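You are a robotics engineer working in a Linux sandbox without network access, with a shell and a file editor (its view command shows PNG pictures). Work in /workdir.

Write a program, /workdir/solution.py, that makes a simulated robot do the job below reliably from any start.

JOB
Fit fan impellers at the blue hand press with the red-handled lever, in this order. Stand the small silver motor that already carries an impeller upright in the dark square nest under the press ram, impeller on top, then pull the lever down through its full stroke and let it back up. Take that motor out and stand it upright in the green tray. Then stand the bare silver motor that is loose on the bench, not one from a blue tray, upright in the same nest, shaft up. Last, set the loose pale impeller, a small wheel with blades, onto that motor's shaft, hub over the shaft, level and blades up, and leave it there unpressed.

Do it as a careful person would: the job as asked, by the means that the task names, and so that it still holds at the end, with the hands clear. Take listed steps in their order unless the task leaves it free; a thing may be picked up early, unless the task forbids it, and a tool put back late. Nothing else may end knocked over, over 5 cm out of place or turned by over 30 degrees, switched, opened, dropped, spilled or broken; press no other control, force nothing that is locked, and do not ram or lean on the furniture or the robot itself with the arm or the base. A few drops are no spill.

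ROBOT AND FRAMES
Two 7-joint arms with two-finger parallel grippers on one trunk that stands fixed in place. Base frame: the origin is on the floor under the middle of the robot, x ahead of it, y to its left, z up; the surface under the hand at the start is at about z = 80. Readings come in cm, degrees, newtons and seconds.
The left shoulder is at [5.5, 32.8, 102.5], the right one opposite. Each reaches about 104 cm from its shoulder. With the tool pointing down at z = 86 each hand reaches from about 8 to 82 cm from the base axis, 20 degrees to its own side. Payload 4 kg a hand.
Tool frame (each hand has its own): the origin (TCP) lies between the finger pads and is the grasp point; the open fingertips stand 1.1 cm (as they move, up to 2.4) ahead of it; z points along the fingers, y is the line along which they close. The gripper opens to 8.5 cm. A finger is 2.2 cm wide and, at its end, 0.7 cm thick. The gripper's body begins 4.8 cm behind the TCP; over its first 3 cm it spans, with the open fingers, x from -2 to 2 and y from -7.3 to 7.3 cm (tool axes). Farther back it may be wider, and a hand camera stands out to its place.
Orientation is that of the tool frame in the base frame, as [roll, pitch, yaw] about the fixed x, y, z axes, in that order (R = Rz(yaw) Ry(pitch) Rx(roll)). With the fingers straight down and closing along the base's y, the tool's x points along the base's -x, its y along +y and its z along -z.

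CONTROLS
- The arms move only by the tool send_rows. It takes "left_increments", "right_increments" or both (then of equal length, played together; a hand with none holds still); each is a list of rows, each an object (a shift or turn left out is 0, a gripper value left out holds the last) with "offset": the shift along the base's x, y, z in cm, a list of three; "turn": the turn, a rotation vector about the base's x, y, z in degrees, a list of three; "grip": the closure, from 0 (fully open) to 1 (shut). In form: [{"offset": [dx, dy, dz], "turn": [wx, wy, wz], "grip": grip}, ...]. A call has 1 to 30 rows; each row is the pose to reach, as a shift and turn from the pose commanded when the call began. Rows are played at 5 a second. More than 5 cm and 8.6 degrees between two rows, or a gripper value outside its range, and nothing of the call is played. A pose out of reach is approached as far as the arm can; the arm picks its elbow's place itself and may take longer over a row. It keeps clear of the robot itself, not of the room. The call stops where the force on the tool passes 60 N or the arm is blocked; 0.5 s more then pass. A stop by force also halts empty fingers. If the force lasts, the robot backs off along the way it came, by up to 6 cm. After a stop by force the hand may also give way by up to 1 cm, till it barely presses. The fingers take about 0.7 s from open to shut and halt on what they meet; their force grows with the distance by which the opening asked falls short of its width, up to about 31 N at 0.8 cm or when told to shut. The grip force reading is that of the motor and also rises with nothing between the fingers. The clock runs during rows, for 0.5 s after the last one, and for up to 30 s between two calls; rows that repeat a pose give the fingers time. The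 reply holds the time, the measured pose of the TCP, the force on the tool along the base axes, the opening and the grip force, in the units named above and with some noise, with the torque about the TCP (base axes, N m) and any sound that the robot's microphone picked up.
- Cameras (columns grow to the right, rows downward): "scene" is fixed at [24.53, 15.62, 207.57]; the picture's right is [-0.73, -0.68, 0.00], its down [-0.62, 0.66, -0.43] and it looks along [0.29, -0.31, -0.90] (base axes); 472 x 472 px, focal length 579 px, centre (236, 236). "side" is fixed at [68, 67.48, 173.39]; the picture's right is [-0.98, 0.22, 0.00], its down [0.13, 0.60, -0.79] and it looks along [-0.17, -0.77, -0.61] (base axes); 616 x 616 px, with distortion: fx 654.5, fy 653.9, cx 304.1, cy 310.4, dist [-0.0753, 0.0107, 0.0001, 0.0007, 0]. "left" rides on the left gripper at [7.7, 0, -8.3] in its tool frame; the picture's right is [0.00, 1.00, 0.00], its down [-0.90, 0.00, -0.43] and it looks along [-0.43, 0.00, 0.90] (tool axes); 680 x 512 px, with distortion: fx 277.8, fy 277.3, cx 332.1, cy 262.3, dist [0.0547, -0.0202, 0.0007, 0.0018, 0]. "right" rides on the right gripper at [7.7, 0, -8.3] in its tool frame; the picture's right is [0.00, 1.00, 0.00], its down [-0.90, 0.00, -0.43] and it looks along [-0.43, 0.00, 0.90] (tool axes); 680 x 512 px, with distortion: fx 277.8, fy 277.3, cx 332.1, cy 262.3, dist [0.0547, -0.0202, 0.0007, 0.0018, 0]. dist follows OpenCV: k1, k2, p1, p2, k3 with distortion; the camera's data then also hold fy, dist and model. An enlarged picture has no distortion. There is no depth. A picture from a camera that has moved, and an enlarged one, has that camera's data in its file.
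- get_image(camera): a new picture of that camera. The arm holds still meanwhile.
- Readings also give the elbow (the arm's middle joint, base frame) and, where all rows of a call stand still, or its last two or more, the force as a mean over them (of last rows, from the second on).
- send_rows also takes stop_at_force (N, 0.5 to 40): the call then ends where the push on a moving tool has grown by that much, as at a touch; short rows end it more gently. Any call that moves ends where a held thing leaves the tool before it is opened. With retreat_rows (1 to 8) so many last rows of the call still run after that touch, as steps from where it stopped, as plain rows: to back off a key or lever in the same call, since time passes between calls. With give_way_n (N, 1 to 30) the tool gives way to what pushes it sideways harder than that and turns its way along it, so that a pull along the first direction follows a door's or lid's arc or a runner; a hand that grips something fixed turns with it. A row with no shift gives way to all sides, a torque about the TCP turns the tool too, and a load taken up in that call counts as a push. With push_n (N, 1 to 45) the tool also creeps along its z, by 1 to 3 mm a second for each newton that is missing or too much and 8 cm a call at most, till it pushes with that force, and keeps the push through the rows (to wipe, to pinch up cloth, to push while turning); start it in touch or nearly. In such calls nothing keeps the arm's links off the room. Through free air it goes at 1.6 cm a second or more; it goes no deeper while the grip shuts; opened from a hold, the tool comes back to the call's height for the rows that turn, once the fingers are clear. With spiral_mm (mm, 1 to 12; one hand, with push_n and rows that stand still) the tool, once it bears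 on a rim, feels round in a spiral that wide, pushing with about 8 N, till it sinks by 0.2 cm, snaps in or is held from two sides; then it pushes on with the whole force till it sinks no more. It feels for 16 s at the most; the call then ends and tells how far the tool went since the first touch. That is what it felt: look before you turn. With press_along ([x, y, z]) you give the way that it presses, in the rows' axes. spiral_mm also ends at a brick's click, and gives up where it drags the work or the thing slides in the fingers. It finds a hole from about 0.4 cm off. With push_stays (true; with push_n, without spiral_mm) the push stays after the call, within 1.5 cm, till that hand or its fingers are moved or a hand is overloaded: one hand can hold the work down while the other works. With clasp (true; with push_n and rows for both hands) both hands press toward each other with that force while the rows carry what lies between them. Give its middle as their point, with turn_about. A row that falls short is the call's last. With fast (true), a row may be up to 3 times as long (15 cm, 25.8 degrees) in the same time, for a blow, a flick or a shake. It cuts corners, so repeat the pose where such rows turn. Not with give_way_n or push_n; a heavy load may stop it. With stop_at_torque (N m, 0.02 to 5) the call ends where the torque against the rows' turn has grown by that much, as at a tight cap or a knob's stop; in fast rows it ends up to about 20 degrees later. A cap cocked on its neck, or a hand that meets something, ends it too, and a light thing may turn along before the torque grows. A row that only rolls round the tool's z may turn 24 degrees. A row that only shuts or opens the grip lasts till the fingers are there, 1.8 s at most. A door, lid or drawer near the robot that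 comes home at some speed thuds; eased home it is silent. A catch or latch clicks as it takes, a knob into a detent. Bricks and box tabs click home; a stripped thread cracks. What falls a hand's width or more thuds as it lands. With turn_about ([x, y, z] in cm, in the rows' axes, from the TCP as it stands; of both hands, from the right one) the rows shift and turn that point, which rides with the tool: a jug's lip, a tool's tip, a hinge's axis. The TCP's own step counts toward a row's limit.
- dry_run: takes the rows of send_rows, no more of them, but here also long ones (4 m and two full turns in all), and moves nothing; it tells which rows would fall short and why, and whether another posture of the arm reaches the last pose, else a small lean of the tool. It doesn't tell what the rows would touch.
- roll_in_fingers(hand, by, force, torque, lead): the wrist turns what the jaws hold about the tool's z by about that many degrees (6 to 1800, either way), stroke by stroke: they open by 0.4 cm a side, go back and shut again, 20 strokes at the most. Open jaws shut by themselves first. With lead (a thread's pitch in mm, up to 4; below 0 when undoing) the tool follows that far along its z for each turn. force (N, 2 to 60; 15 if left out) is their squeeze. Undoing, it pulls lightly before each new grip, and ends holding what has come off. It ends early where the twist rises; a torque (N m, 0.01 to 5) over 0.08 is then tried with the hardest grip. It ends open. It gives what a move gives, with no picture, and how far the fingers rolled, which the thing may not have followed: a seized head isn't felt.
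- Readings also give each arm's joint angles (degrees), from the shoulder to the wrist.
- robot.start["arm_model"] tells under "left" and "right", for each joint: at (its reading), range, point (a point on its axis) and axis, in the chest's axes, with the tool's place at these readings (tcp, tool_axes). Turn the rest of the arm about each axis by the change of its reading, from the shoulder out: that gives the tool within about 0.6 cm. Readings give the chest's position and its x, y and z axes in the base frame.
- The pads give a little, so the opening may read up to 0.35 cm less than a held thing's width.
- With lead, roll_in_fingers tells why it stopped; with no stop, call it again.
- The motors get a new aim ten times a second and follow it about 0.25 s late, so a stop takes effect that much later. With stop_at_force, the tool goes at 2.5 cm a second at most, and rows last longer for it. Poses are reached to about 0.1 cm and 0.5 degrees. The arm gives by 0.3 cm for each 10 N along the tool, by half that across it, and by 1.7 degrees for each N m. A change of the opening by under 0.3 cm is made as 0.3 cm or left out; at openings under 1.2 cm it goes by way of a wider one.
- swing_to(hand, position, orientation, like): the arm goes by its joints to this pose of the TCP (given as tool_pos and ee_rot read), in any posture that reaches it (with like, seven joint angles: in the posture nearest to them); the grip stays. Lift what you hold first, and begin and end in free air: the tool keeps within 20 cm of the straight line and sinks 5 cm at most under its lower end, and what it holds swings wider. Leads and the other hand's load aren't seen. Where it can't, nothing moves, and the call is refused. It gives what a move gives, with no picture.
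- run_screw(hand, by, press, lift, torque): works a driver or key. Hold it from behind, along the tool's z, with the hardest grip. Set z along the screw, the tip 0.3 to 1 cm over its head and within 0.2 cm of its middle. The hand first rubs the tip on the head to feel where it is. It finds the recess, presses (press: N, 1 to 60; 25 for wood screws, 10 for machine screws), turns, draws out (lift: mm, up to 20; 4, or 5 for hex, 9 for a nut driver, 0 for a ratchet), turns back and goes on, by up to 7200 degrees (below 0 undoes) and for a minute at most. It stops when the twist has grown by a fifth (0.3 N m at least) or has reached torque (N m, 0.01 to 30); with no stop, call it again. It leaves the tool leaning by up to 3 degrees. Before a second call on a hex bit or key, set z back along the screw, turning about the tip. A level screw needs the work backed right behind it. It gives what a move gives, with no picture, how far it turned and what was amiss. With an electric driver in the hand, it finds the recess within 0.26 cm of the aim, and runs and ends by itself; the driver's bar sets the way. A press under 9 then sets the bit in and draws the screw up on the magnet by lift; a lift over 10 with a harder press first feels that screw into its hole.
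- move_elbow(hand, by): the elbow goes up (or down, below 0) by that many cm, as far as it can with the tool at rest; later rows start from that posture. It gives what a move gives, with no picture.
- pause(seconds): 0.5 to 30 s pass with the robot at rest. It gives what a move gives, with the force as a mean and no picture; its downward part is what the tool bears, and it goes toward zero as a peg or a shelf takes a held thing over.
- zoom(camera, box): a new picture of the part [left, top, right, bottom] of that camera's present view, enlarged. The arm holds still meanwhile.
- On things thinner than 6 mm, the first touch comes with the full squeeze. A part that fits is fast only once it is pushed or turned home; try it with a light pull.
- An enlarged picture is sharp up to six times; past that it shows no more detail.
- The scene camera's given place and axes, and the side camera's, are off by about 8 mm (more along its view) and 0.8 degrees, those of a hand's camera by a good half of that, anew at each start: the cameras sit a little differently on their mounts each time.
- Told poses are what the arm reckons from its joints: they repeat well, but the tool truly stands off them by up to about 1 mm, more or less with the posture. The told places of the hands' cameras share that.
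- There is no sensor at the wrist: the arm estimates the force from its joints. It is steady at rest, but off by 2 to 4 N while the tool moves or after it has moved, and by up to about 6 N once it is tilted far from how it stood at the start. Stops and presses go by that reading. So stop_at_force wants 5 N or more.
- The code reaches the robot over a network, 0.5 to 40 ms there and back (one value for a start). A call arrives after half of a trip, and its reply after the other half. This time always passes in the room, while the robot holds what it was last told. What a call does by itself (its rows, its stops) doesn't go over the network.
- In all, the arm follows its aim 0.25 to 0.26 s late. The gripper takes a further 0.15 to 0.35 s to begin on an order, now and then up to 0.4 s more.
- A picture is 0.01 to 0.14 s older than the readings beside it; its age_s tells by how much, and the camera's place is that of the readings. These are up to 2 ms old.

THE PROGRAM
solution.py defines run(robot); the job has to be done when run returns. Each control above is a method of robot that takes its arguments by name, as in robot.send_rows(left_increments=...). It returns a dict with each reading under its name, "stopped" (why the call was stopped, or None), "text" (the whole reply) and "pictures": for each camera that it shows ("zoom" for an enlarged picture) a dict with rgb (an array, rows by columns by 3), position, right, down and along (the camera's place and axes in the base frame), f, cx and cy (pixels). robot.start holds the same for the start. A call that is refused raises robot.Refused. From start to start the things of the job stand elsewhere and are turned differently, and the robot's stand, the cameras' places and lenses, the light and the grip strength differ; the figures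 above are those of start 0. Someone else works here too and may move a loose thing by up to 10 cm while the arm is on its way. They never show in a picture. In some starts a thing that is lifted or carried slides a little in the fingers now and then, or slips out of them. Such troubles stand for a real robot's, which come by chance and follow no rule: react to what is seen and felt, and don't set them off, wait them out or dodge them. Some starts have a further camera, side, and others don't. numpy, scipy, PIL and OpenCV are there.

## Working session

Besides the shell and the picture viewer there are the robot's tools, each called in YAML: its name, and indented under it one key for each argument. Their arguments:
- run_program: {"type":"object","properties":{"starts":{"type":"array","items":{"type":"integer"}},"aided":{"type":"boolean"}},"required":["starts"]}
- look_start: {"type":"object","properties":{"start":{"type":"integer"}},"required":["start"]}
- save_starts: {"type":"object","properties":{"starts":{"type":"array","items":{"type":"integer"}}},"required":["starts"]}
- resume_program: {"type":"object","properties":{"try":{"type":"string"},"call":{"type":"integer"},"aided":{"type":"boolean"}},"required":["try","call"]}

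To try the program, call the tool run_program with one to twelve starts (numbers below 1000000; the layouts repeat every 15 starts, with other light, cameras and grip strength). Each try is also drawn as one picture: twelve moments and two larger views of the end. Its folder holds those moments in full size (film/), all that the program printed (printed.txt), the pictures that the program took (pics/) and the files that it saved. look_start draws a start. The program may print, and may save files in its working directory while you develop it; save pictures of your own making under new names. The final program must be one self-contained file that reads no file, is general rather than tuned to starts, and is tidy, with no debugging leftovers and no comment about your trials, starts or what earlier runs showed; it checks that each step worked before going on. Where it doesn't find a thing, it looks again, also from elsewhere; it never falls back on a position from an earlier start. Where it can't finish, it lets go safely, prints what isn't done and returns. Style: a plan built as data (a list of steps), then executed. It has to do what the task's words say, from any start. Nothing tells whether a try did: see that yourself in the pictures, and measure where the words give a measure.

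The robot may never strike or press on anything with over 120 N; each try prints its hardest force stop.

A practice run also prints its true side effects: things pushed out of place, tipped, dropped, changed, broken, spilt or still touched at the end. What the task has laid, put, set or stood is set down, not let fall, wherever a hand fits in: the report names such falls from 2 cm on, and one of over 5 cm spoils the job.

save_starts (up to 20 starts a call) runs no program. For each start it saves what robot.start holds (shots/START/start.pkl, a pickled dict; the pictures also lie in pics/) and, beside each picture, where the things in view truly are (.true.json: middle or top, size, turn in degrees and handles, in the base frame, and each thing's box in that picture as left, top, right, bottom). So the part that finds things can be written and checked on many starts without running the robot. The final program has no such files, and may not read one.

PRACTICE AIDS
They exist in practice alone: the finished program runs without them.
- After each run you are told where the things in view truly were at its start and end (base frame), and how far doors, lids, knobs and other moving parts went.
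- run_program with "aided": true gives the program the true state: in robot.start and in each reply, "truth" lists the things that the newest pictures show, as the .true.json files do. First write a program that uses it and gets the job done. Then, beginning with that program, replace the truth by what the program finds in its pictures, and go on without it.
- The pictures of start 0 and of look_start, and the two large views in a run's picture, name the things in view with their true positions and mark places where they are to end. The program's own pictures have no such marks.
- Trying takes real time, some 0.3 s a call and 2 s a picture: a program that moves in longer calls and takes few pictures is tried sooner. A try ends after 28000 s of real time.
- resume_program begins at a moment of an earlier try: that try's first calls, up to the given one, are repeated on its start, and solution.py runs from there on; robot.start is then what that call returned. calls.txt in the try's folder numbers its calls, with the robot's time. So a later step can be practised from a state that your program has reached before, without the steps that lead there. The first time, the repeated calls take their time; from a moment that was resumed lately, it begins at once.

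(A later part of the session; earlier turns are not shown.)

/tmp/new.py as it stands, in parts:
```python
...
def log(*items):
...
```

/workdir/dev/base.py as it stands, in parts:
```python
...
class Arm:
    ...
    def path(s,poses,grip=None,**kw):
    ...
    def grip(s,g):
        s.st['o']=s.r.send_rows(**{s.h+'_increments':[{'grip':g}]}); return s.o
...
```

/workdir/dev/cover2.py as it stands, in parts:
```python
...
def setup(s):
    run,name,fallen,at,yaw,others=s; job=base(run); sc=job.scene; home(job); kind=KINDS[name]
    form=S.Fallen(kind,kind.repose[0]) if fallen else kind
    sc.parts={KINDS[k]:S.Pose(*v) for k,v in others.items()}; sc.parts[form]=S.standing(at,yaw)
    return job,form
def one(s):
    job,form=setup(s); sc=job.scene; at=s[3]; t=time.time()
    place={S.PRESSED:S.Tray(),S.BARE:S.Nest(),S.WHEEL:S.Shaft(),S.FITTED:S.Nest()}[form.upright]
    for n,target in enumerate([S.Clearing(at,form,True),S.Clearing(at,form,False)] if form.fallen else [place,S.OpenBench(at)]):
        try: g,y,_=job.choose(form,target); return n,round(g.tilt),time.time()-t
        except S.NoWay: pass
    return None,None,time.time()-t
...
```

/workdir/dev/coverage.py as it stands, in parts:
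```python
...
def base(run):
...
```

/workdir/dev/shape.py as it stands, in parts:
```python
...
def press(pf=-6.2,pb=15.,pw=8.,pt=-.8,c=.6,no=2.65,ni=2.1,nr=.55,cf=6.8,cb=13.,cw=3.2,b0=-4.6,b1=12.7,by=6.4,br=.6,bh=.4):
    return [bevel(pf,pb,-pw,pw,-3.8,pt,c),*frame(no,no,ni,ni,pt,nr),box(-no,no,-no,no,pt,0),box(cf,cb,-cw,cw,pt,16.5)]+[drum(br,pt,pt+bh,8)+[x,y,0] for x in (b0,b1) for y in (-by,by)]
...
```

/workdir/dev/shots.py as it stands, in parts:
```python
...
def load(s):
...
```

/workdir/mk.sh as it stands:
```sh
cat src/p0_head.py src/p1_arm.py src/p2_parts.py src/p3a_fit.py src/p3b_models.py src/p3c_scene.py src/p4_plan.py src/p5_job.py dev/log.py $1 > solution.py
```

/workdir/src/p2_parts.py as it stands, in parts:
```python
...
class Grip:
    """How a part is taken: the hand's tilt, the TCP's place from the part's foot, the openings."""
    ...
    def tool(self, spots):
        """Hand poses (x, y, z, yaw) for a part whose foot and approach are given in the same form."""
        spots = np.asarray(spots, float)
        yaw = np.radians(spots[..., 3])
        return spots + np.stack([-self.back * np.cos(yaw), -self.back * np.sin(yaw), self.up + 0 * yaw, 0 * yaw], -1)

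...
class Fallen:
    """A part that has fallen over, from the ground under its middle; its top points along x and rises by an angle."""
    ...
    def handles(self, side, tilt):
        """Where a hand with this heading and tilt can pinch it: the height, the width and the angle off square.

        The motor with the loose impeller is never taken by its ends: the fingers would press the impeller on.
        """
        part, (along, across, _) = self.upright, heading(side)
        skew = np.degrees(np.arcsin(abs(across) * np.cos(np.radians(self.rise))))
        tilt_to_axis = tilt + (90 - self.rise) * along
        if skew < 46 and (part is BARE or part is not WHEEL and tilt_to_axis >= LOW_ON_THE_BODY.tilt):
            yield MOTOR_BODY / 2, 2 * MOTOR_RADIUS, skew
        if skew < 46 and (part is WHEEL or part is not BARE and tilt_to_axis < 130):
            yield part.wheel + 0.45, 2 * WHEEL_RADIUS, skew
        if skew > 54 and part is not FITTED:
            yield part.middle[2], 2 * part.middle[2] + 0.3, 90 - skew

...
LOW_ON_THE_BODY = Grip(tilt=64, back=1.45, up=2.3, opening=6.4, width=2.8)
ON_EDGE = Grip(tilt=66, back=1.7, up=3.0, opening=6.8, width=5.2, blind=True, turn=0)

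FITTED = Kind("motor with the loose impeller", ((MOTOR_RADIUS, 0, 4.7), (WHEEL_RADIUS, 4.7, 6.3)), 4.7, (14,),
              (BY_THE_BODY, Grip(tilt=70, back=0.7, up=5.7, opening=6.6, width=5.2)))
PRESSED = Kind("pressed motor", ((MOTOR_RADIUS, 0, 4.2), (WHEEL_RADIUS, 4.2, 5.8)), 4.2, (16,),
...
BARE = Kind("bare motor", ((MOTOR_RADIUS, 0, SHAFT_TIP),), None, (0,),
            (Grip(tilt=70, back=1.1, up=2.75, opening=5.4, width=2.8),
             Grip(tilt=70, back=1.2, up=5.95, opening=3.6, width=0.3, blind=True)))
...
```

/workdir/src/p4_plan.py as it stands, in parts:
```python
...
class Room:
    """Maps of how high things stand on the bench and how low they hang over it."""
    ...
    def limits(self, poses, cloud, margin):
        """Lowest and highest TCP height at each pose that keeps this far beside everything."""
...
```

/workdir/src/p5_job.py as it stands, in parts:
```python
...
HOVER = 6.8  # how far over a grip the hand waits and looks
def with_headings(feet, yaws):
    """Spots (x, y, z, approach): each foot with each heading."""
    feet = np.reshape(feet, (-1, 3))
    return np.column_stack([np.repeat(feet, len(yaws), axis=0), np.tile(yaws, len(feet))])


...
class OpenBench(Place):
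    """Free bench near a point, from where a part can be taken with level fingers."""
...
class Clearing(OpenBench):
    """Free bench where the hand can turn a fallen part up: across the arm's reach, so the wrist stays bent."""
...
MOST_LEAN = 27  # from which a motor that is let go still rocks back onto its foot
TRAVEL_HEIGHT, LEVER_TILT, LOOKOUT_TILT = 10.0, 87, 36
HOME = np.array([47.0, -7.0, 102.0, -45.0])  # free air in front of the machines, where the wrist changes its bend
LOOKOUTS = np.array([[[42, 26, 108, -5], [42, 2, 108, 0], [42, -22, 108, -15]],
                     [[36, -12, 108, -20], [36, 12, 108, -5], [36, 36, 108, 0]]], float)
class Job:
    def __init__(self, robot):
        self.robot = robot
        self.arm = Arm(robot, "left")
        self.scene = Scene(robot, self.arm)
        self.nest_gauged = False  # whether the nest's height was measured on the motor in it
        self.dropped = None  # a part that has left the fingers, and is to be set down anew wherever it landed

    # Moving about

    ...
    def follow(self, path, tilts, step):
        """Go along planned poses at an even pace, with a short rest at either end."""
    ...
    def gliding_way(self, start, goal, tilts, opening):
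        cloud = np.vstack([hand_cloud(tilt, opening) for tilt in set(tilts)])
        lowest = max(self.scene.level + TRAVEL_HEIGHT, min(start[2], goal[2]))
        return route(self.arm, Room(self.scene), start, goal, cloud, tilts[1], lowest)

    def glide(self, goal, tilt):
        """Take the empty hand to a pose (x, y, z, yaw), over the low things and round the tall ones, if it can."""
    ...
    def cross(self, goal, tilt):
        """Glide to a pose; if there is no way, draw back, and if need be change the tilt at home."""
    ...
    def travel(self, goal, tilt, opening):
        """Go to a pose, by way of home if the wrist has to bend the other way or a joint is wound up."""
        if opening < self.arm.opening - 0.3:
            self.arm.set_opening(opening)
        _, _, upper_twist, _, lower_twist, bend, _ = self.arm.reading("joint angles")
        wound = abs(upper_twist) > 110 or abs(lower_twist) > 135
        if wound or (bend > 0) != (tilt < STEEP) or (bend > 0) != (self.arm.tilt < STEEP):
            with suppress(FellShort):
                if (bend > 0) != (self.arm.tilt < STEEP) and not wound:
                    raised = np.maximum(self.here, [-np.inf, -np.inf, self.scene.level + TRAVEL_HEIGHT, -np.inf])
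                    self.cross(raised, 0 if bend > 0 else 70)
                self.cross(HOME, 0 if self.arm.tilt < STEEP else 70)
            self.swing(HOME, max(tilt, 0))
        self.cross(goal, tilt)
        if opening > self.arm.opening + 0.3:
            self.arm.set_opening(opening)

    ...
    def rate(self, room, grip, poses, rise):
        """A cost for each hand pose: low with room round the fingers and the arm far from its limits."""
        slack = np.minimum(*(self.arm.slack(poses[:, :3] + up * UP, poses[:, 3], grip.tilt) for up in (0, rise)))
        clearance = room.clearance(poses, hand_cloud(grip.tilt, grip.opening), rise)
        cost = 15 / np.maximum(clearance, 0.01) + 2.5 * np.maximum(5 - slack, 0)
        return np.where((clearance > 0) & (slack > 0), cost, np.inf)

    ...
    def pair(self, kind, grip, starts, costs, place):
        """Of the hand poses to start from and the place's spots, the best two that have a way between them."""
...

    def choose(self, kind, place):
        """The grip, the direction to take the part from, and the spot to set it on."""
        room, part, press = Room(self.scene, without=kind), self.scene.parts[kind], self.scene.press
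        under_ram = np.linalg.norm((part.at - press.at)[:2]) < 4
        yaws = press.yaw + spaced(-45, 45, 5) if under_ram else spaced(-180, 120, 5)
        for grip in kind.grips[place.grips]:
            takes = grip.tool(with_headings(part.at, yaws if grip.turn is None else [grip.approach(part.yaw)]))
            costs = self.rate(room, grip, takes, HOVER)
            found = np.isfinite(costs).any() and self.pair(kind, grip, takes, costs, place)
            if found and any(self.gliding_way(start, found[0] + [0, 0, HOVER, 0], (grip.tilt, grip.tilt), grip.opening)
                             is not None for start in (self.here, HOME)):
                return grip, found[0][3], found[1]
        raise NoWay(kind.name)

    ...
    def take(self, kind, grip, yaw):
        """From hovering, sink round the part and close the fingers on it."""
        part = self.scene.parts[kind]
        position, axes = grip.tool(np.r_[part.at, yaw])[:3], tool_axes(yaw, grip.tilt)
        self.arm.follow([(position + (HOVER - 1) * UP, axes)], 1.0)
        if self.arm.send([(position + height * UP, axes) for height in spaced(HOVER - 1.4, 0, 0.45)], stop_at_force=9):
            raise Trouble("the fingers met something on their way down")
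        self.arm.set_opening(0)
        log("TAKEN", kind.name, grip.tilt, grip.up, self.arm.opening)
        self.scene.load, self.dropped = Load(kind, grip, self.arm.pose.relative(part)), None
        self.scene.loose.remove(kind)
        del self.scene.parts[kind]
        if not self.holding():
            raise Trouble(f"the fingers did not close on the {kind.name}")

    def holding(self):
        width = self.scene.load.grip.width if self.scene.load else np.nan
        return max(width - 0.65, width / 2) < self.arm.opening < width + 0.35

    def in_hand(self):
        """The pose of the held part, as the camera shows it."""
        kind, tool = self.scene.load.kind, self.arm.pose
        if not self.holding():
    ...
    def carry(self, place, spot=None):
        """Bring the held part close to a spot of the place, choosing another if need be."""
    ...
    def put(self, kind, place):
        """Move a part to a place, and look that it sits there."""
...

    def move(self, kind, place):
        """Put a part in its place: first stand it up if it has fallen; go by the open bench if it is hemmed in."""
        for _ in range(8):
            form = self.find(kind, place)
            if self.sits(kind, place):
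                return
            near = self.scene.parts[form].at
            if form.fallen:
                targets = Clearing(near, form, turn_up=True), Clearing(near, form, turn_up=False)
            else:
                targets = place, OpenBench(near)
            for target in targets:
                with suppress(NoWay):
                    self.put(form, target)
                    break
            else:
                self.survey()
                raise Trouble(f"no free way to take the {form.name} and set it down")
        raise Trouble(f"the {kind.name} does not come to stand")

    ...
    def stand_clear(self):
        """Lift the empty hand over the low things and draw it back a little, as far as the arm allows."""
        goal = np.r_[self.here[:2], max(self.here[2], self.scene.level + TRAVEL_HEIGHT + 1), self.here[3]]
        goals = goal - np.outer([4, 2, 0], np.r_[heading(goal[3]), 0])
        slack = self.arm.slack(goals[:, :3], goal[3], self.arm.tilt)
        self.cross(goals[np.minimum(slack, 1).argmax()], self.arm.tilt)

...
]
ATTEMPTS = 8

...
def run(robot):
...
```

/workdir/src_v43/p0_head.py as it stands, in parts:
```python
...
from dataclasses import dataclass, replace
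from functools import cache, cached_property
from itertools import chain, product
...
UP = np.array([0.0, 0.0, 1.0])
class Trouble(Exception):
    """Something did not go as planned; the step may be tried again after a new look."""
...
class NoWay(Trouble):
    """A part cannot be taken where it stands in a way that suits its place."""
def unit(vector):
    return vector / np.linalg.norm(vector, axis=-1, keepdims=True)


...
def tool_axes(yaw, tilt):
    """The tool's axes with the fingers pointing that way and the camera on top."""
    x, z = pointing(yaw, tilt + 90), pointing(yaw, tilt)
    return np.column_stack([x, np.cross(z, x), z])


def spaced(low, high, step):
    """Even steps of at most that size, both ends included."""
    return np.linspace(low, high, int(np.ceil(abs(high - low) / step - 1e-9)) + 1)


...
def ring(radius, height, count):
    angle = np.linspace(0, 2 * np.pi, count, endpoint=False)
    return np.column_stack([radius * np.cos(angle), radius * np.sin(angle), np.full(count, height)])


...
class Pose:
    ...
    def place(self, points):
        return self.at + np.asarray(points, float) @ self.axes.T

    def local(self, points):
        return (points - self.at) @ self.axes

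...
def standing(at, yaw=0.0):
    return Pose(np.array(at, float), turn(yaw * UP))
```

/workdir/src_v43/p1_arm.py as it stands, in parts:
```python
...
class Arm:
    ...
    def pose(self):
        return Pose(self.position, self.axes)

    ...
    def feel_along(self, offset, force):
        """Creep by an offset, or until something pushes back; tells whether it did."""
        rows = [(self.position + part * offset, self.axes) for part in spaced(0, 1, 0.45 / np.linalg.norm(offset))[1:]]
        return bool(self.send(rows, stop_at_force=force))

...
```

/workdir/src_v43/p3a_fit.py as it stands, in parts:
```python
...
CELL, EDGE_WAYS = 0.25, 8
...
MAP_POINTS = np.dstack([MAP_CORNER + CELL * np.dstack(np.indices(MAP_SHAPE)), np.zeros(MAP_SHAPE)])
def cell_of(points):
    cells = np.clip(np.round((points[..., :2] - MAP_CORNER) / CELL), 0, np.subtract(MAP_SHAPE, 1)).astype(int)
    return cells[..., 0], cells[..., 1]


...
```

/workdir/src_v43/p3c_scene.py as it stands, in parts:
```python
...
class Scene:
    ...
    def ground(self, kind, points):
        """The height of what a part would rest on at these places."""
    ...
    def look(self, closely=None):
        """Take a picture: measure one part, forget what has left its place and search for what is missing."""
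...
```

```bash
cd /workdir && sh mk.sh && cat dev/near.py | head -50; cat dev/cover2.py; cat dev/why.py; grep -n "MAP_CORNER\|CELL\b" src/p3a_fit.py | head
```

```text
import sys,time,pickle,os; sys.path.insert(0,'/workdir/dev')
from coverage import *
RUNS=[f'038_start{n}' for n in range(124,136)]+[f'039_start{n}' for n in (136,137,138)]
def told(run,n):
    f=glob.glob(f'/workdir/runs/{run}/pics/{n:03d}_*.png')[0]
    d=json.load(open(f.replace('.png','.json'))); d['rgb']=cv2.imread(f)[...,::-1]
    cam=S.Pose(np.array(d['position']),S.Rotation.from_matrix(np.column_stack([d['right'],d['down'],d['along']])).as_matrix())
    m=S.Pose(np.array([7.7,0,-8.3]),S.Rotation.from_matrix(np.column_stack([[0,1,0],[-0.9,0,-0.43],[-0.43,0,0.9]])).as_matrix())
    tool=cam.carry(m.relative(S.standing([0,0,0])))
    return d,cam,tool
def paths(job):
    sc=job.scene; out=[]; keep=dict(sc.parts)
    job.arm.reply=dict(job.arm.reply,left_tool_pos=list(S.HOME[:3]),left_ee_rot=list(S.Rotation.from_matrix(S.tool_axes(S.HOME[3],70)).as_euler('xyz',degrees=True)))
    for kind,place in ((S.FITTED,S.Nest()),(S.PRESSED,S.Tray()),(S.BARE,S.Nest()),(S.WHEEL,S.Shaft())):
        if kind is S.PRESSED: sc.parts[kind]=sc.parts.pop(S.FITTED)
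        try:
            g,y,s=job.choose(kind,place); p=job.carrying_way(S.Room(sc,without=kind),kind,g,g.tool(np.r_[sc.parts[kind].at,y]),s,place)
            out.append((kind,place,g,p,{k:v for k,v in sc.parts.items() if k is not kind}))
        except S.NoWay: s=place.spots(sc)[0]
        sc.parts[kind]=S.standing(s[:3])
    sc.parts=keep
    return out
def show(run):
    job=base(run); sc=job.scene; im=roompic(sc)[::-1,::-1].copy(); dist=S.ndimage.distance_transform_edt(~sc.clutter)*S.CELL; row=[]
    for kind,place,g,p,_ in paths(job):
        feet=p[:,:3]+g.back*np.array([S.heading(y) for y in p[:,3]])
        for q in feet: im[S.cell_of(q)]=(255,255,255)
        d=np.array([dist[S.cell_of(q)] for q in feet])
        row.append(f"{kind.name[:5]} min {d.min():4.1f} <7: {np.mean(d<7):.2f} z {np.mean(p[:,2]-g.up-80):.1f}")
    return ' | '.join(row),label(im[::-1,::-1][40:360,100:640],run[-3:])
if __name__=='__main__':
    for r in RUNS: base(r)
    res=Pool(2).map(show,RUNS)
    for r,(t,_) in zip(RUNS,res): print(r[-3:],t)
    cv2.imwrite('/workdir/v/t.png',np.vstack([np.hstack([x[1] for x in res[i:i+3]]) for i in range(0,15,3)]))
import sys; sys.path.insert(0,'/workdir/dev')
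from why import *
from collections import Counter
NAMES=('fitted','pressed','bare','wheel')
def samples(run,n=8):
    job=base(run); sc=job.scene; out=[]; rng=np.random.default_rng(int(run[-3:]))
    for kind,place,g,p,others in paths(job):
        sc.parts=dict(others); room=S.Room(sc)
        along=np.r_[0,np.cumsum(np.linalg.norm(np.diff(p,axis=0)*[1,1,1,.45],axis=1))]
        if kind is S.WHEEL:
            extra=np.linspace(p[-1],p[-1]+np.r_[8*S.heading(p[-1,3]),0],20); p=np.vstack([p,extra]); along=np.r_[along,along[-1]+np.linspace(0,16,20)]
        for fallen in (False,True):
            for _ in range(n):
                form=S.Fallen(kind,kind.repose[0]) if fallen else kind
                q=p[np.searchsorted(along,rng.uniform(0,along[-1]))]; foot=q[:3]+g.back*S.heading(q[3])
                for _ in range(200):
                    yaw=rng.uniform(-180,180)
                    at=foot+rng.normal(size=3)*(2.0 if fallen else 1.2)+(3*S.heading(yaw) if fallen else 0)
                    if fallen and kind is S.BARE: at=at+rng.normal()*3*S.heading(yaw+90)
                    at[2]=sc.ground(form,at[None])[0]; pose=S.standing(at,yaw)
                    pts=pose.carry(form.rest).place(np.vstack([S.ring(r,z,12) for r,a_,b_ in kind.bulk for z in np.linspace(a_,b_,3)]))
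                    cells=tuple(np.array([S.cell_of(x) for x in pts]).T)
                    if (room.floor[cells]<pts[:,2]+0.45).all() and sc.bench[S.cell_of(at)]:
                        out.append((run,kind.name,fallen,at,yaw,{k.name:(v.at,v.axes) for k,v in others.items()})); break
    return out
def setup(s):
    run,name,fallen,at,yaw,others=s; job=base(run); sc=job.scene; home(job); kind=KINDS[name]
    form=S.Fallen(kind,kind.repose[0]) if fallen else kind
    sc.parts={KINDS[k]:S.Pose(*v) for k,v in others.items()}; sc.parts[form]=S.standing(at,yaw)
    return job,form
def one(s):
    job,form=setup(s); sc=job.scene; at=s[3]; t=time.time()
    place={S.PRESSED:S.Tray(),S.BARE:S.Nest(),S.WHEEL:S.Shaft(),S.FITTED:S.Nest()}[form.upright]
    for n,target in enumerate([S.Clearing(at,form,True),S.Clearing(at,form,False)] if form.fallen else [place,S.OpenBench(at)]):
        try: g,y,_=job.choose(form,target); return n,round(g.tilt),time.time()-t
        except S.NoWay: pass
    return None,None,time.time()-t
if __name__=='__main__':
    f='/workdir/v/samples.pkl'
    if not os.path.exists(f): pickle.dump(sum(Pool(2).map(samples,RUNS),[]),open(f,'wb'))
    ss=pickle.load(open(f,'rb'))
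    if len(sys.argv)>1: ss=[s for s in ss if s[2]==(sys.argv[1]=='f')]
    res=Pool(2).map(one,ss,chunksize=4); pickle.dump(list(zip(ss,res)),open('/workdir/v/cover.pkl','wb'))
    for name in KINDS:
        for fallen in (False,True):
            rs=[(s,r) for s,r in zip(ss,res) if s[1]==name and s[2]==fallen]
            if rs:
                print(name,'fallen' if fallen else 'upright',sum(r[0] is not None for s,r in rs),'/',len(rs),dict(Counter(r[1] for s,r in rs if r[0]==1)),'max t',round(max(r[2] for s,r in rs),1))
                print('    ',' | '.join(f"{s[0][-2:]} {' '.join(f'{v:.0f}' for v in base(s[0]).scene.press.local(s[3]))} y{s[4]:.0f}" for s,r in rs if r[0] is None))
import sys; sys.path.insert(0,'/workdir/dev')
from near import *
def home(job): job.arm.reply=dict(job.arm.reply,left_tool_pos=list(S.HOME[:3]),left_ee_rot=list(S.Rotation.from_matrix(S.tool_axes(S.HOME[3],70)).as_euler('xyz',degrees=True)))
def why(job,kind,grips=None):
    sc=job.scene; part=sc.parts[kind]; room=S.Room(sc,without=kind)
    for g in grips or kind.grips:
        p=g.tool(S.with_headings(part.at,[g.approach(part.yaw)]))
        cloud=S.hand_cloud(g.tilt,g.opening); low,high=room.limits(p,cloud,0.25)
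        sl=min(job.arm.slack(p[:,:3]+u*S.UP,p[:,3],g.tilt)[0] for u in (0,S.HOVER))
        if sl>-2 and (low[0]-p[0,2]<3): print(f"tilt {g.tilt:4.0f} yaw {p[0,3]:5.0f} w {g.width:.1f} up {g.up:.1f} | below {p[0,2]-low[0]:5.1f} above {high[0]-p[0,2]:5.1f} slack {sl:5.1f} cost {job.rate(room,g,p,S.HOVER)[0]:.0f}")
if __name__=='__main__':
    job=base('039_start137'); sc=job.scene; home(job); print(sc.press.at,{k.name:v.at.round(1) for k,v in sc.parts.items()})
    del sc.parts[S.BARE],sc.parts[S.FITTED]; kind=S.Fallen(S.BARE,0); sc.parts[kind]=S.standing([68.9,-9.1,sc.level],-20)
    why(job,kind)
    for t in (True,False):
        try: print(job.choose(kind,S.Clearing(sc.parts[kind].at,kind,t)))
        except S.NoWay: print('no way')
3:CELL, EDGE_WAYS = 0.25, 8
4:MAP_CORNER, MAP_SHAPE = np.array([-10.0, -80.0]), (480, 720)
5:MAP_POINTS = np.dstack([MAP_CORNER + CELL * np.dstack(np.indices(MAP_SHAPE)), np.zeros(MAP_SHAPE)])
9:    cells = np.clip(np.round((points[..., :2] - MAP_CORNER) / CELL), 0, np.subtract(MAP_SHAPE, 1)).astype(int)
13:def draw(chart, points, value, corner=MAP_CORNER):
15:    cells = np.round(16 * (points[:, :2] - corner) / CELL).astype(np.int32)
20:    return cv2.getStructuringElement(cv2.MORPH_ELLIPSE, (2 * round(radius / CELL) + 1,) * 2)
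232:    half = round(max(np.linalg.norm(outline, axis=1).max() for outline, _ in pattern) / CELL)
237:            draw(fields, outline @ turn(yaw * UP).T, number, corner=-half * CELL)
```

```bash
cd /workdir && for s in 168 169 170 172; do echo == $s; grep -n "MISHAP\|TROUBLE\|TAKEN\|snapped fallen\|STOP\|^.* press " runs/044_start$s/log.txt | cut -c1-170 | head -24; done
```

```text
== 168
1:21 press 0.86 0.50 [68.05 7.95 83.80] -0.11
11:32 press 0.82 0.52 [67.95 7.98 83.85] -0.01
16:61 TAKEN motor with the loose impeller 70 2.70 2.72
37:138 TAKEN pressed motor 70 2.55 2.68
38:144 MISHAP edge pressed motor [-3.11 -11.36 2.55]
39:144 TROUBLE Trouble('practice mishap') [63.47 -3.13 85.92 -11.32] 70.10 6.36 ['move:1667', '_put_and_knock:1938', 'put:1636', '_carry_and_park:2038', '_carry_and_spill
45:150    snapped fallen pressed motor [62.65 -3.36 80.09]
47:172    snapped fallen pressed motor [62.77 -3.42 80.09]
48:181 TAKEN fallen pressed motor 25 2.80 6.64
49:181 TROUBLE Trouble('the fingers did not close on the fallen pressed motor') [62.69 -3.70 83.03 57.47] 25.30 6.64 ['move:1667', '_put_and_knock:1938', 'put:1635', 'tak
53:186    snapped fallen pressed motor [62.78 -3.35 80.09]
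55:194    snapped fallen pressed motor [62.80 -3.32 80.09]
56:203 TAKEN fallen pressed motor 25 2.80 6.64
57:203 TROUBLE Trouble('the fingers did not close on the fallen pressed motor') [62.59 -3.57 82.96 56.59] 24.90 6.64 ['move:1667', '_put_and_knock:1938', 'put:1635', 'tak
61:208    snapped fallen pressed motor [62.74 -3.21 80.09]
63:215    snapped fallen pressed motor [62.74 -3.21 80.09]
64:224 TAKEN fallen pressed motor 25 2.80 6.60
65:224 TROUBLE Trouble('the fingers did not close on the fallen pressed motor') [62.59 -3.47 82.99 55.06] 24.80 6.60 ['move:1667', '_put_and_knock:1938', 'put:1635', 'tak
69:229    snapped fallen pressed motor [62.70 -3.14 80.09]
71:236    snapped fallen pressed motor [62.73 -3.16 80.09]
72:245 TAKEN fallen pressed motor 25 2.80 6.64
73:245 TROUBLE Trouble('the fingers did not close on the fallen pressed motor') [62.53 -3.40 82.93 53.76] 25.30 6.64 ['move:1667', '_put_and_knock:1938', 'put:1635', 'tak
77:251    snapped fallen pressed motor [62.65 -3.00 80.09]
79:258    snapped fallen pressed motor [62.69 -3.02 80.09]
== 169
1:18 press 0.89 0.51 [67.92 8.01 83.80] 0.02
11:29 press 0.86 0.54 [67.88 8.07 83.89] 0.02
16:59 TAKEN motor with the loose impeller 70 2.70 2.73
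37:133 TAKEN pressed motor 70 2.55 2.73
38:139 MISHAP edge pressed motor [-2.80 -10.06 2.55]
39:139 TROUBLE Trouble('practice mishap') [63.72 -1.95 86.81 -4.31] 70.50 6.40 ['move:1667', '_put_and_knock:1938', 'put:1636', '_carry_and_park:2038', '_carry_and_spill:
43:144    snapped fallen pressed motor [68.67 -4.49 80.06]
45:161    snapped fallen pressed motor [68.78 -4.61 80.06]
46:170 TAKEN fallen pressed motor 36 3.36 2.68
51:190    snapped fallen pressed motor [53.80 10.27 80.06]
53:215    snapped fallen pressed motor [53.81 10.21 80.06]
54:224 TAKEN fallen pressed motor -10 3.37 2.68
65:274 TAKEN pressed motor 70 2.55 2.73
78:310 TAKEN bare motor 70 2.75 2.68
79:318 MISHAP edge bare motor [-1.24 -10.08 2.75]
80:318 TROUBLE Trouble('practice mishap') [65.56 -2.12 87.02 1.17] 70.00 5.48 ['move:1667', '_put_and_knock:1938', 'put:1636', '_carry_and_park:2038', '_carry_and_spill:2
84:322    snapped fallen bare motor [68.12 -2.64 80.06]
86:347 TROUBLE Trouble('no free way to take the fallen bare motor and set it down') [41.99 -21.98 107.92 -15.12] 35.90 8.51 ['move:1671']
91:353    snapped fallen bare motor [68.09 -2.58 80.06]
93:369 TROUBLE Trouble('no free way to take the fallen bare motor and set it down') [42.00 -21.97 107.97 -14.70] 36.20 8.51 ['move:1671']
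98:375    snapped fallen bare motor [68.06 -2.58 80.06]
100:391 TROUBLE Trouble('no free way to take the fallen bare motor and set it down') [42.03 -22.04 108.06 -14.86] 35.80 8.51 ['move:1671']
105:397    snapped fallen bare motor [68.14 -2.59 80.06]
107:413 TROUBLE Trouble('no free way to take the fallen bare motor and set it down') [41.99 -21.95 107.99 -14.84] 36.10 8.51 ['move:1671']
== 170
1:21 press 0.88 0.46 [73.05 13.00 83.80] 0.08
11:32 press 0.83 0.49 [72.94 13.02 84.04] -0.00
16:62 TAKEN motor with the loose impeller 70 2.70 2.67
37:135 TAKEN pressed motor 70 2.55 2.76
38:141 MISHAP edge pressed motor [-2.92 -11.78 2.55]
39:141 TROUBLE Trouble('practice mishap') [68.69 1.36 86.28 -5.72] 69.80 6.39 ['move:1667', '_put_and_knock:1938', 'put:1636', '_carry_and_park:2038', '_carry_and_spill:2
46:158 TAKEN pressed motor 70 2.55 2.76
47:163 STOP stopped in row 25 (left hand): the held thing left the tool; the commanded pose is now the measured one 1 [60.70 -7.56 84.72] 0.00
48:163 TROUBLE Trouble('the arm was stopped: stopped in row 25 (left hand): the held thing left the tool; the commanded pose is now the measured one') [60.70 -7.56 84.72 
52:169    snapped fallen pressed motor [65.65 -10.55 80.17]
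62:202    snapped fallen pressed motor [65.71 -10.53 80.17]
63:211 TAKEN fallen pressed motor 25 2.97 2.64
64:214 STOP stopped in row 10 (left hand): the held thing left the tool; the commanded pose is now the measured one 1 [60.98 -0.80 85.68] 0.00
65:214 TROUBLE Trouble('the arm was stopped: stopped in row 10 (left hand): the held thing left the tool; the commanded pose is now the measured one') [60.98 -0.80 85.68 
69:219    snapped fallen pressed motor [64.02 -5.32 80.17]
77:239    snapped fallen pressed motor [64.03 -5.38 80.17]
78:247 TAKEN fallen pressed motor 25 2.97 2.64
79:250 STOP stopped in row 10 (left hand): the held thing left the tool; the commanded pose is now the measured one 1 [60.17 3.21 85.65] 0.00
80:250 TROUBLE Trouble('the arm was stopped: stopped in row 10 (left hand): the held thing left the tool; the commanded pose is now the measured one') [60.17 3.21 85.65 -
84:255    snapped fallen pressed motor [62.78 -2.57 80.66]
92:308    snapped fallen pressed motor [62.91 -2.74 80.17]
93:315 TAKEN fallen pressed motor 66 2.36 2.64
94:318 STOP stopped in row 13 (left hand): the held thing left the tool; the commanded pose is now the measured one 1 [57.09 10.94 85.00] 0.00
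95:318 TROUBLE Trouble('the arm was stopped: stopped in row 13 (left hand): the held thing left the tool; the commanded pose is now the measured one') [57.09 10.94 85.00 
== 172
1:18 press 0.88 0.54 [72.82 13.05 83.80] -0.05
11:30 press 0.83 0.55 [72.88 13.06 83.82] 0.03
16:60 TAKEN motor with the loose impeller 70 2.70 2.68
37:132 TAKEN pressed motor 70 2.55 2.72
38:137 MISHAP edge pressed motor [-2.67 -9.51 2.55]
39:137 TROUBLE Trouble('practice mishap') [68.96 4.00 86.82 -18.74] 70.40 6.37 ['move:1667', '_put_and_knock:1938', 'put:1636', '_carry_and_park:2038', '_carry_and_spill:
47:153 TAKEN pressed motor 70 2.55 2.68
59:189 TAKEN bare motor 70 2.75 2.72
60:194 MISHAP edge bare motor [-0.40 -9.95 2.75]
61:194 TROUBLE Trouble('practice mishap') [71.39 3.31 86.87 -8.20] 70.00 5.40 ['move:1667', '_put_and_knock:1938', 'put:1636', '_carry_and_park:2038', '_carry_and_spill:2
69:204    snapped fallen bare motor [70.25 0.32 80.01]
79:233    snapped fallen bare motor [70.24 0.31 80.01]
80:240 TAKEN fallen bare motor 25 2.91 2.68
81:242 STOP stopped in row 8 (left hand): the held thing left the tool; the commanded pose is now the measured one 1 [62.41 0.52 85.51] 0.00
82:242 TROUBLE Trouble('the arm was stopped: stopped in row 8 (left hand): the held thing left the tool; the commanded pose is now the measured one') [62.41 0.52 85.51 -5
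90:250    snapped fallen bare motor [67.46 -2.20 80.01]
100:263    snapped fallen bare motor [67.46 -2.25 80.01]
102:269 TAKEN fallen bare motor 25 2.91 2.75
111:290    snapped fallen bare motor [58.07 9.65 80.01]
117:299    snapped fallen bare motor [58.08 9.63 80.01]
118:305 TAKEN fallen bare motor -26 2.85 2.68
128:358 TAKEN bare motor 70 2.75 2.72
129:361 STOP stopped in row 14 (left hand): the held thing left the tool; the commanded pose is now the measured one 1 [65.01 12.59 88.26] 0.00
130:361 TROUBLE Trouble('the arm was stopped: stopped in row 14 (left hand): the held thing left the tool; the commanded pose is now the measured one') [65.01 12.59 88.26
```

```bash
cd /workdir && grep -n "MISHAP\|TROUBLE\|TAKEN\|snapped fallen\|STOP\|DONE" runs/044_start170/log.txt | cut -c1-140 | sed -n 18,60p; echo; sed -n 125,160p runs/044_start172/log.txt | cut -c1-170
```

```text
78:247 TAKEN fallen pressed motor 25 2.97 2.64
79:250 STOP stopped in row 10 (left hand): the held thing left the tool; the commanded pose is now the measured one 1 [60.17 3.21 85.65] 0.0
80:250 TROUBLE Trouble('the arm was stopped: stopped in row 10 (left hand): the held thing left the tool; the commanded pose is now the meas
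84:255    snapped fallen pressed motor [62.78 -2.57 80.66]
92:308    snapped fallen pressed motor [62.91 -2.74 80.17]
93:315 TAKEN fallen pressed motor 66 2.36 2.64
94:318 STOP stopped in row 13 (left hand): the held thing left the tool; the commanded pose is now the measured one 1 [57.09 10.94 85.00] 0.
95:318 TROUBLE Trouble('the arm was stopped: stopped in row 13 (left hand): the held thing left the tool; the commanded pose is now the meas
99:324    snapped fallen pressed motor [59.86 4.04 80.17]
101:344    snapped fallen pressed motor [59.82 3.95 80.17]
103:353 TAKEN fallen pressed motor -10 3.37 2.67
114:403 TAKEN pressed motor 70 2.55 2.67
123:422 DONE stand that motor in the green tray
127:434 TAKEN bare motor 70 2.75 2.67
128:444 MISHAP edge bare motor [-1.91 -9.86 2.75]
129:444 TROUBLE Trouble('practice mishap') [69.95 3.20 87.08 4.36] 70.20 5.42 ['move:1667', '_put_and_knock:1938', 'put:1636', '_carry_and_p
137:454    snapped fallen bare motor [71.96 3.16 80.17]
139:480 TROUBLE Trouble('no free way to take the fallen bare motor and set it down') [42.06 -22.01 107.97 -14.92] 35.90 8.53 ['move:1671']
144:487    snapped fallen bare motor [72.01 3.30 80.17]
146:503 TROUBLE Trouble('no free way to take the fallen bare motor and set it down') [42.00 -21.98 108.00 -14.72] 36.20 8.53 ['move:1671']
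151:509    snapped fallen bare motor [72.00 3.33 80.17]
153:525 TROUBLE Trouble('no free way to take the fallen bare motor and set it down') [42.02 -22.00 108.00 -14.86] 36.00 8.53 ['move:1671']
158:532    snapped fallen bare motor [71.92 3.29 80.17]
160:547 TROUBLE Trouble('no free way to take the fallen bare motor and set it down') [41.99 -22.00 108.00 -15.30] 36.20 8.53 ['move:1671']
165:554    snapped fallen bare motor [72.05 3.25 80.17]
167:570 TROUBLE Trouble('no free way to take the fallen bare motor and set it down') [41.96 -21.97 107.96 -14.88] 36.20 8.53 ['move:1671']
172:576    snapped fallen bare motor [71.95 3.26 80.17]
174:592 TROUBLE Trouble('no free way to take the fallen bare motor and set it down') [42.01 -21.94 108.02 -14.96] 36.10 8.53 ['move:1671']
179:598    snapped fallen bare motor [71.99 3.21 80.17]
181:614 TROUBLE Trouble('no free way to take the fallen bare motor and set it down') [41.99 -22.00 107.96 -14.90] 36.30 8.53 ['move:1671']
186:621    snapped fallen bare motor [72.02 3.31 80.17]

328    snapped bare motor [49.12 15.61 80.01]
352 bare motor 0.63 [49.10 15.64 79.88] -74.73 0.10
352    snapped bare motor [49.07 15.60 80.01]
358 TAKEN bare motor 70 2.75 2.72
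361 STOP stopped in row 14 (left hand): the held thing left the tool; the commanded pose is now the measured one 1 [65.01 12.59 88.26] 0.00
361 TROUBLE Trouble('the arm was stopped: stopped in row 14 (left hand): the held thing left the tool; the commanded pose is now the measured one') [65.01 12.59 88.26 28.
361 LETGO
365 candidate fallen bare motor 0.70 [98.25 23.75 80.11]
366 fallen bare motor 0.51 [97.74 20.85 80.98] 105.15 8.48
366 candidate fallen bare motor 0.69 [81.00 33.75 80.11]
368 fallen bare motor 0.45 [82.59 37.88 80.39] 80.93 -6.92
368 candidate fallen bare motor 0.64 [88.50 5.75 80.11]
370 fallen bare motor 0.60 [86.47 6.13 81.48] 0.85 7.35
390 candidate fallen bare motor 0.99 [55.75 22.50 80.11]
391 fallen bare motor 0.85 [55.44 22.42 81.72] 55.91 2.38
391    snapped fallen bare motor [55.54 22.39 80.01]
399 tray 0.79 0.70 [43.65 -15.22 80.01] 134.96
411 fallen bare motor 0.84 [55.55 22.22 81.25] 54.26 -3.13
411    snapped fallen bare motor [55.63 22.33 80.01]
411 tray check 0.55 0.50 39
418 TAKEN fallen bare motor -26 2.85 2.68
425 bare motor 0.62 [46.56 25.45 81.20] 69.96 0.75
428 bare motor 0.63 [46.56 25.34 80.49] 70.87 0.75
428   off [0.02 -0.06 0.48]
430   touch [0.05 -0.04 -0.01] [-2.70 0.90 0.70]
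430 LETGO
436 bare motor 0.63 [46.54 25.42 80.00] 58.09 0.11
436    snapped bare motor [46.54 25.42 80.01]
463 bare motor 0.64 [46.54 25.33 79.88] 66.66 0.07
463    snapped bare motor [46.51 25.29 80.01]
468 TAKEN bare motor 70 2.75 2.72
474 STOP stopped in row 23 (left hand): the held thing left the tool; the commanded pose is now the measured one 1 [71.90 12.62 89.67] 0.00
474 TROUBLE Trouble('the arm was stopped: stopped in row 23 (left hand): the held thing left the tool; the commanded pose is now the measured one') [71.90 12.62 89.67 25.
474 LETGO
477 >> heard: thud
478 candidate fallen bare motor 0.67 [84.00 33.75 80.11]
```

```bash
cd /workdir && cp -r src src_v44 && cat > /tmp/ed.py <<'EOF'
import sys; sys.path.insert(0,'dev'); from sub import *
sub('p2_parts.py',
('''ON_EDGE = Grip(tilt=66, back=1.7, up=3.0, opening=6.8, width=5.2, blind=True, turn=0)
''','''ON_EDGE = Grip(tilt=66, back=1.7, up=3.0, opening=6.8, width=5.2, blind=True, turn=0)
HOOKS = (Grip(tilt=36, back=1.4, up=3.1, opening=0, width=0), Grip(tilt=18, back=0.7, up=3.1, opening=0, width=0),
         Grip(tilt=0, back=0.0, up=2.9, opening=0, width=0))  # shut fingertips just over the bench
'''),
('''        if skew > 54 and part is not FITTED:
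''','''        if skew > (85 if part is BARE else 54) and part is not FITTED:
'''))
sub('p5_job.py',
('''TRAVEL_HEIGHT, LEVER_TILT, LOOKOUT_TILT = 10.0, 87, 36
''','''TRAVEL_HEIGHT, LEVER_TILT, LOOKOUT_TILT = 10.0, 87, 36
RAKED_BY = 9.0
'''),
('''        self.dropped = None  # a part that has left the fingers, and is to be set down anew wherever it landed
''','''        self.dropped = None  # a part that has left the fingers, and is to be set down anew wherever it landed
        self.failed = []  # the grips that were tried in vain since a part was last moved
'''),
('''                    self.cross(raised, 0 if bend > 0 else 70)
''','''                    self.glide(raised, 0 if bend > 0 else 70)
'''),
('''    def choose(self, kind, place):
''','''    def within_reach(self, pose, grip):
        """Whether the empty hand has a way to hover over a pose."""
        return any(self.gliding_way(start, pose + [0, 0, HOVER, 0], (grip.tilt, grip.tilt), grip.opening) is not None
                   for start in (self.here, HOME))

    def choose(self, kind, place):
'''),
('''            found = np.isfinite(costs).any() and self.pair(kind, grip, takes, costs, place)
            if found and any(self.gliding_way(start, found[0] + [0, 0, HOVER, 0], (grip.tilt, grip.tilt), grip.opening)
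                             is not None for start in (self.here, HOME)):
''','''            hopeful = np.isfinite(costs).any() and self.failed.count(grip) < 2
            found = hopeful and self.pair(kind, grip, takes, costs, place)
            if found and self.within_reach(found[0], grip):
'''),
('''        self.arm.follow([(position + (HOVER - 1) * UP, axes)], 1.0)
''','''        self.failed.append(grip)
        self.arm.follow([(position + (HOVER - 1) * UP, axes)], 1.0)
'''),
('''            raise Trouble(f"the fingers did not close on the {kind.name}")

    def holding(self):
        width = self.scene.load.grip.width if self.scene.load else np.nan
        return max(width - 0.65, width / 2) < self.arm.opening < width + 0.35
''','''            raise Trouble(f"the fingers did not close on the {kind.name}")
        self.failed.clear()

    def holding(self):
        if self.scene.load is None:
            return False
        width, slant = self.scene.load.grip.width, 0.6 * self.scene.load.kind.fallen
        return max(width - 0.65, width / 2) < self.arm.opening < width + 0.35 + slant
'''),
('''    def move(self, kind, place):
        """Put a part in its place: first stand it up if it has fallen; go by the open bench if it is hemmed in."""
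''','''    def raking_way(self, kind, lift):
        """The hook, and its first and last pose, to draw a part toward the most open bench."""
        part, crowded, cleared = self.scene.parts[kind], Room(self.scene), Room(self.scene, without=kind)
        openness = ndimage.distance_transform_edt(cleared.open_bench & np.isinf(cleared.floor)) * CELL
        core, options = np.vstack(kind.solids) * [0.5, 0.5, 1], []
        for way in map(heading, spaced(0, 345, 15)):
            track = with_headings(part.at + np.outer(spaced(1, RAKED_BY, 1), way), [part.yaw])
            gain = openness[cell_of(track[-1])]
            if gain < 3 or cleared.limits(track, core, 0)[0].max() > part.at[2] + 0.3:
                continue
            for hook, gap in product(HOOKS, spaced(2.5, 6.5, 1)):
                stroke = np.outer(spaced(0, RAKED_BY + gap - 2.5, 2.5), np.r_[way, 0])
                firsts = hook.tool(with_headings(part.at - gap * way, spaced(-120, 75, 15)))
                for first, cost in zip(firsts, self.rate(crowded, hook, firsts, lift)):
                    if np.isfinite(cost):
                        options.append((cost + gap - 2 * min(gain, 8), hook, first + stroke))
        for _, hook, poses in sorted(options, key=lambda each: each[0]):
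            if np.isfinite(self.rate(cleared, hook, poses, lift)).all() and self.within_reach(poses[-1], hook):
                return hook, poses[0], poses[-1]
        raise NoWay(kind.name)

    def rake(self, kind):
        """Draw a part that the fingers cannot close round out into the open, with their shut tips behind it."""
        part, lift = self.scene.parts[kind], np.vstack(kind.solids)[:, 2].max() + 0.5
        hook, first, last = self.raking_way(kind, lift)
        self.travel(last + [0, 0, HOVER, 0], hook.tilt, hook.opening)
        self.scene.look(closely=kind)
        if kind in self.scene.parts and np.linalg.norm(self.scene.parts[kind].at - part.at) < 0.6:
            axes = tool_axes(first[3], hook.tilt)
            self.arm.follow([(pose[:3] + lift * UP, axes) for pose in (last, first)], 1.0)
            log("RAKE", hook.tilt, first, last)
            if not self.arm.feel_along(-lift * UP, 9):
                self.arm.feel_along(last[:3] - first[:3], 15)
            log("raked", self.here, self.arm.reply["stopped"])
            self.arm.follow([(self.arm.position + lift * UP, axes), (last[:3] + lift * UP, axes)], 1.0)
            self.failed.clear()
            self.scene.lost_at = self.arm.position
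            del self.scene.parts[kind]
            self.stand_clear()
            self.scene.look()

    def move(self, kind, place):
        """Put a part in its place: first stand it up if it has fallen; go by the open bench if it is hemmed in."""
'''),
('''            if form.fallen:
                targets = Clearing(near, form, turn_up=True), Clearing(near, form, turn_up=False)
            else:
                targets = place, OpenBench(near)
            for target in targets:
                with suppress(NoWay):
                    self.put(form, target)
                    break
''','''            if form.fallen:
                targets = Clearing(near, form, turn_up=True), Clearing(near, form, turn_up=False)
            else:
                targets = place, OpenBench(near)
            for action in [partial(self.put, place=target) for target in targets] + [self.rake]:
                with suppress(NoWay):
                    action(form)
                    break
'''),
('ATTEMPTS = 8','ATTEMPTS = 16'))
sub('p0_head.py',('from functools import cache, cached_property','from functools import cache, cached_property, partial'))
EOF
python /tmp/ed.py && sh mk.sh && cat > dev/rake.py <<'EOF'
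import sys; sys.path.insert(0,'/workdir/dev')
from cover2 import *
def flush(run,n=4):
    """parts lying hard against the plate, the clutter or the tray"""
    job=base(run); sc=job.scene; out=[]; rng=np.random.default_rng(int(run[-3:])+5)
    keep=dict(sc.parts)
    for kind in (S.FITTED,S.PRESSED,S.BARE):
        others={k:v for k,v in keep.items() if k not in (kind,S.FITTED)}
        sc.parts=dict(others); room=S.Room(sc); form=S.Fallen(kind,kind.repose[0])
        dist=S.ndimage.distance_transform_edt(np.isinf(room.floor))*S.CELL
        loc=sc.press.local(S.MAP_POINTS+80*S.UP)
        pts0=S.MAP_POINTS[(dist>1.4)&(dist<3.2)&sc.bench&(loc[...,0]<6)&(loc[...,0]>-12)&(loc[...,1]>-30)&(loc[...,1]<14)&(sc.ground(form,S.MAP_POINTS)==sc.level)]
        for _ in range(n):
            for _ in range(400):
                yaw=rng.uniform(-180,180); at=pts0[rng.integers(len(pts0))]+sc.level*S.UP; pose=S.standing(at,yaw)
                pts=pose.carry(form.rest).place(np.vstack([S.ring(r,z,12) for r,a_,b_ in kind.bulk for z in np.linspace(a_,b_,3)]))
                cells=tuple(np.array([S.cell_of(x) for x in pts]).T)
                if (room.floor[cells]<pts[:,2]+0.2).all() and dist[cells].min()<0.6:
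                    out.append((run,kind.name,True,at,yaw,{k.name:(v.at,v.axes) for k,v in others.items()})); break
    sc.parts=keep
    return out
def rk(s):
    r=one(s)
    if r[0] is not None: return 'grip',r[1],0
    job,form=setup(s); t=time.time()
    try: hook,first,last=job.raking_way(form,np.vstack(form.solids)[:,2].max()+0.5)
    except S.NoWay: return 'none',None,time.time()-t
    t=time.time()-t
    way=S.unit((last-first)[:3]); at=s[3]+S.RAKED_BY*way; at[2]=job.scene.ground(form,at[None])[0]
    r=one(s[:3]+(at,)+s[4:])
    return ('raked' if r[0] is not None else 'raked, no grip'),(hook.tilt,round(first[3]),round(np.degrees(np.arctan2(way[1],way[0])))),t
if __name__=='__main__':
    f='/workdir/v/flush.pkl'
    if not os.path.exists(f): pickle.dump(sum(Pool(2).map(flush,RUNS),[]),open(f,'wb'))
    ss=pickle.load(open(f,'rb'))
    ss+=[s for n in ('cover3','cover') for s,r in pickle.load(open(f'/workdir/v/{n}.pkl','rb')) if r[0] is None]
    res=Pool(2).map(rk,ss,chunksize=2); pickle.dump(list(zip(ss,res)),open('/workdir/v/rake.pkl','wb'))
    print(Counter(r[0] for r in res),'max t',max(r[2] for r in res))
    for s,r in zip(ss,res):
        if r[0]!='grip': print(s[0][-3:],s[1][:7],s[2],base(s[0]).scene.press.local(s[3]).round(1),round(s[4]),r[:2],round(r[2],1))
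EOF
time python dev/rake.py
```

```text
Counter({'grip': 148, 'none': 40, 'raked': 12, 'raked, no grip': 6}) max t 1.4714381694793701
124 pressed True [  5.6 -22.9  -3.8] 171 ('none', None) 0.3
125 pressed True [  0.6 -11.   -3.8] -7 ('raked', (36, 15, -15)) 0.7
125 bare mo True [-4.9 -9.5 -3.8] 156 ('raked, no grip', (36, 30, -15)) 0.6
126 pressed True [  1.5 -11.1  -3.8] -179 ('raked', (36, 15, -15)) 0.6
127 pressed True [ -1.6 -23.1  -3.8] 27 ('none', None) 0.3
127 bare mo True [ -1.3 -11.1  -3.8] 90 ('raked, no grip', (36, 30, 0)) 0.6
128 motor w True [ 2.6 11.  -3.8] 27 ('raked, no grip', (36, -45, 0)) 0.4
128 bare mo True [  2.8 -23.   -3.8] 159 ('none', None) 0.3
129 bare mo True [-8.2 -2.6 -3.8] 103 ('raked', (36, -75, -90)) 0.4
129 bare mo True [ 3.6 11.1 -3.8] 83 ('raked, no grip', (36, -45, 0)) 0.4
130 motor w True [  3.  -10.7  -3.8] -2 ('none', None) 0.3
130 bare mo True [  3.8 -10.2  -3.8] -167 ('none', None) 0.3
130 bare mo True [  4.5 -23.5  -3.8] 17 ('none', None) 0.3
130 bare mo True [  3.3 -10.   -3.8] 174 ('none', None) 0.3
131 motor w True [  3.5 -10.8  -3.8] -12 ('none', None) 0.3
131 pressed True [  2.7 -22.8  -3.8] 27 ('none', None) 0.4
131 bare mo True [  1.2 -23.8  -3.8] 170 ('none', None) 0.3
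131 bare mo True [ -5.  -26.6  -3.8] 86 ('none', None) 0.5
131 bare mo True [  3.  -10.3  -3.8] 11 ('none', None) 0.3
132 bare mo True [ 5.5 10.  -3.8] 169 ('none', None) 0.2
133 bare mo True [ -0.2 -11.   -3.8] -34 ('raked', (36, 15, -15)) 0.7
134 motor w True [ -0.9 -10.9  -3.8] -26 ('none', None) 0.5
134 motor w True [  2.3 -10.7  -3.8] -177 ('none', None) 0.3
134 pressed True [ -1.2 -10.4  -3.8] -169 ('none', None) 0.4
134 bare mo True [ -5.9 -28.4  -3.8] 69 ('none', None) 0.3
134 bare mo True [-3.4 10.3 -3.8] -168 ('raked', (36, -45, 15)) 0.4
134 bare mo True [ -5.4 -27.2  -3.8] -93 ('none', None) 0.3
134 bare mo True [-8.7  2.3 -3.8] -107 ('raked', (36, 15, 90)) 0.5
137 motor w True [  2.8 -23.2  -3.8] 11 ('none', None) 0.3
137 motor w True [ -6.7 -29.   -3.8] -119 ('none', None) 0.1
137 bare mo True [  2.8 -10.5  -3.8] -17 ('none', None) 0.3
138 motor w True [ -1.8 -10.4  -3.8] -11 ('raked', (36, 15, -15)) 0.7
138 bare mo True [ -0.3 -10.4  -3.8] 169 ('raked', (36, 15, -15)) 0.7
124 pressed True [ -1.4 -11.2  -3.8] -55 ('raked, no grip', (36, 30, 0)) 0.7
125 bare mo True [ 1.9 -3.9 -0.8] -130 ('none', None) 0.2
126 bare mo True [ -1.6 -11.1  -3.8] -139 ('raked, no grip', (36, 30, 0)) 1.5
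127 motor w True [  1.6 -14.8  -3.8] -98 ('none', None) 0.3
127 pressed True [  3.8 -11.9  -3.8] -10 ('none', None) 0.3
127 bare mo True [ 0.9 -4.8 -0.8] -166 ('none', None) 0.2
127 bare mo True [ 2.  -4.8 -0.8] 26 ('none', None) 0.2
128 bare mo True [ 0.8 -4.5 -0.8] -179 ('none', None) 0.2
128 bare mo True [ 2.2 -4.1 -0.8] 25 ('none', None) 0.2
130 bare mo True [  4.9 -11.6  -3.8] 179 ('raked', (36, 15, -15)) 0.6
130 bare mo True [  2.8 -10.5  -3.8] -3 ('none', None) 0.3
130 bare mo True [ 0.7 -5.6 -0.8] 155 ('none', None) 0.2
133 bare mo True [ 1.8 -1.1  0.5] -83 ('none', None) 0.0
135 bare mo True [  2.8 -11.3  -3.8] 159 ('none', None) 0.4
136 bare mo True [  2.9 -11.4  -3.8] -9 ('raked', (36, 15, -15)) 0.6
136 bare mo True [ 0.6 -4.  -0.8] 2 ('none', None) 0.2
137 motor w True [  2.7 -12.1  -3.8] 108 ('none', None) 0.3
137 pressed True [  2.9 -11.4  -3.8] -173 ('none', None) 0.3
137 pressed True [  4.1 -12.8  -3.8] 115 ('none', None) 0.4
138 bare mo True [  2.9 -12.3  -3.8] -82 ('raked', (36, 0, -15)) 0.6
127 pressed True [ 2.3 -3.6 -0.8] 28 ('none', None) 0.1
131 impelle False [1.  0.3 0.5] 112 ('none', None) 0.0
136 pressed False [ 2.  -5.2 -0.8] -61 ('none', None) 0.2
136 pressed True [  2.6 -12.2  -3.8] -64 ('raked', (36, 15, -15)) 0.5
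138 impelle False [1.1 0.1 0.5] -124 ('none', None) 0.0
real	1m23.090s
user	2m31.646s
sys	0m9.005s
```

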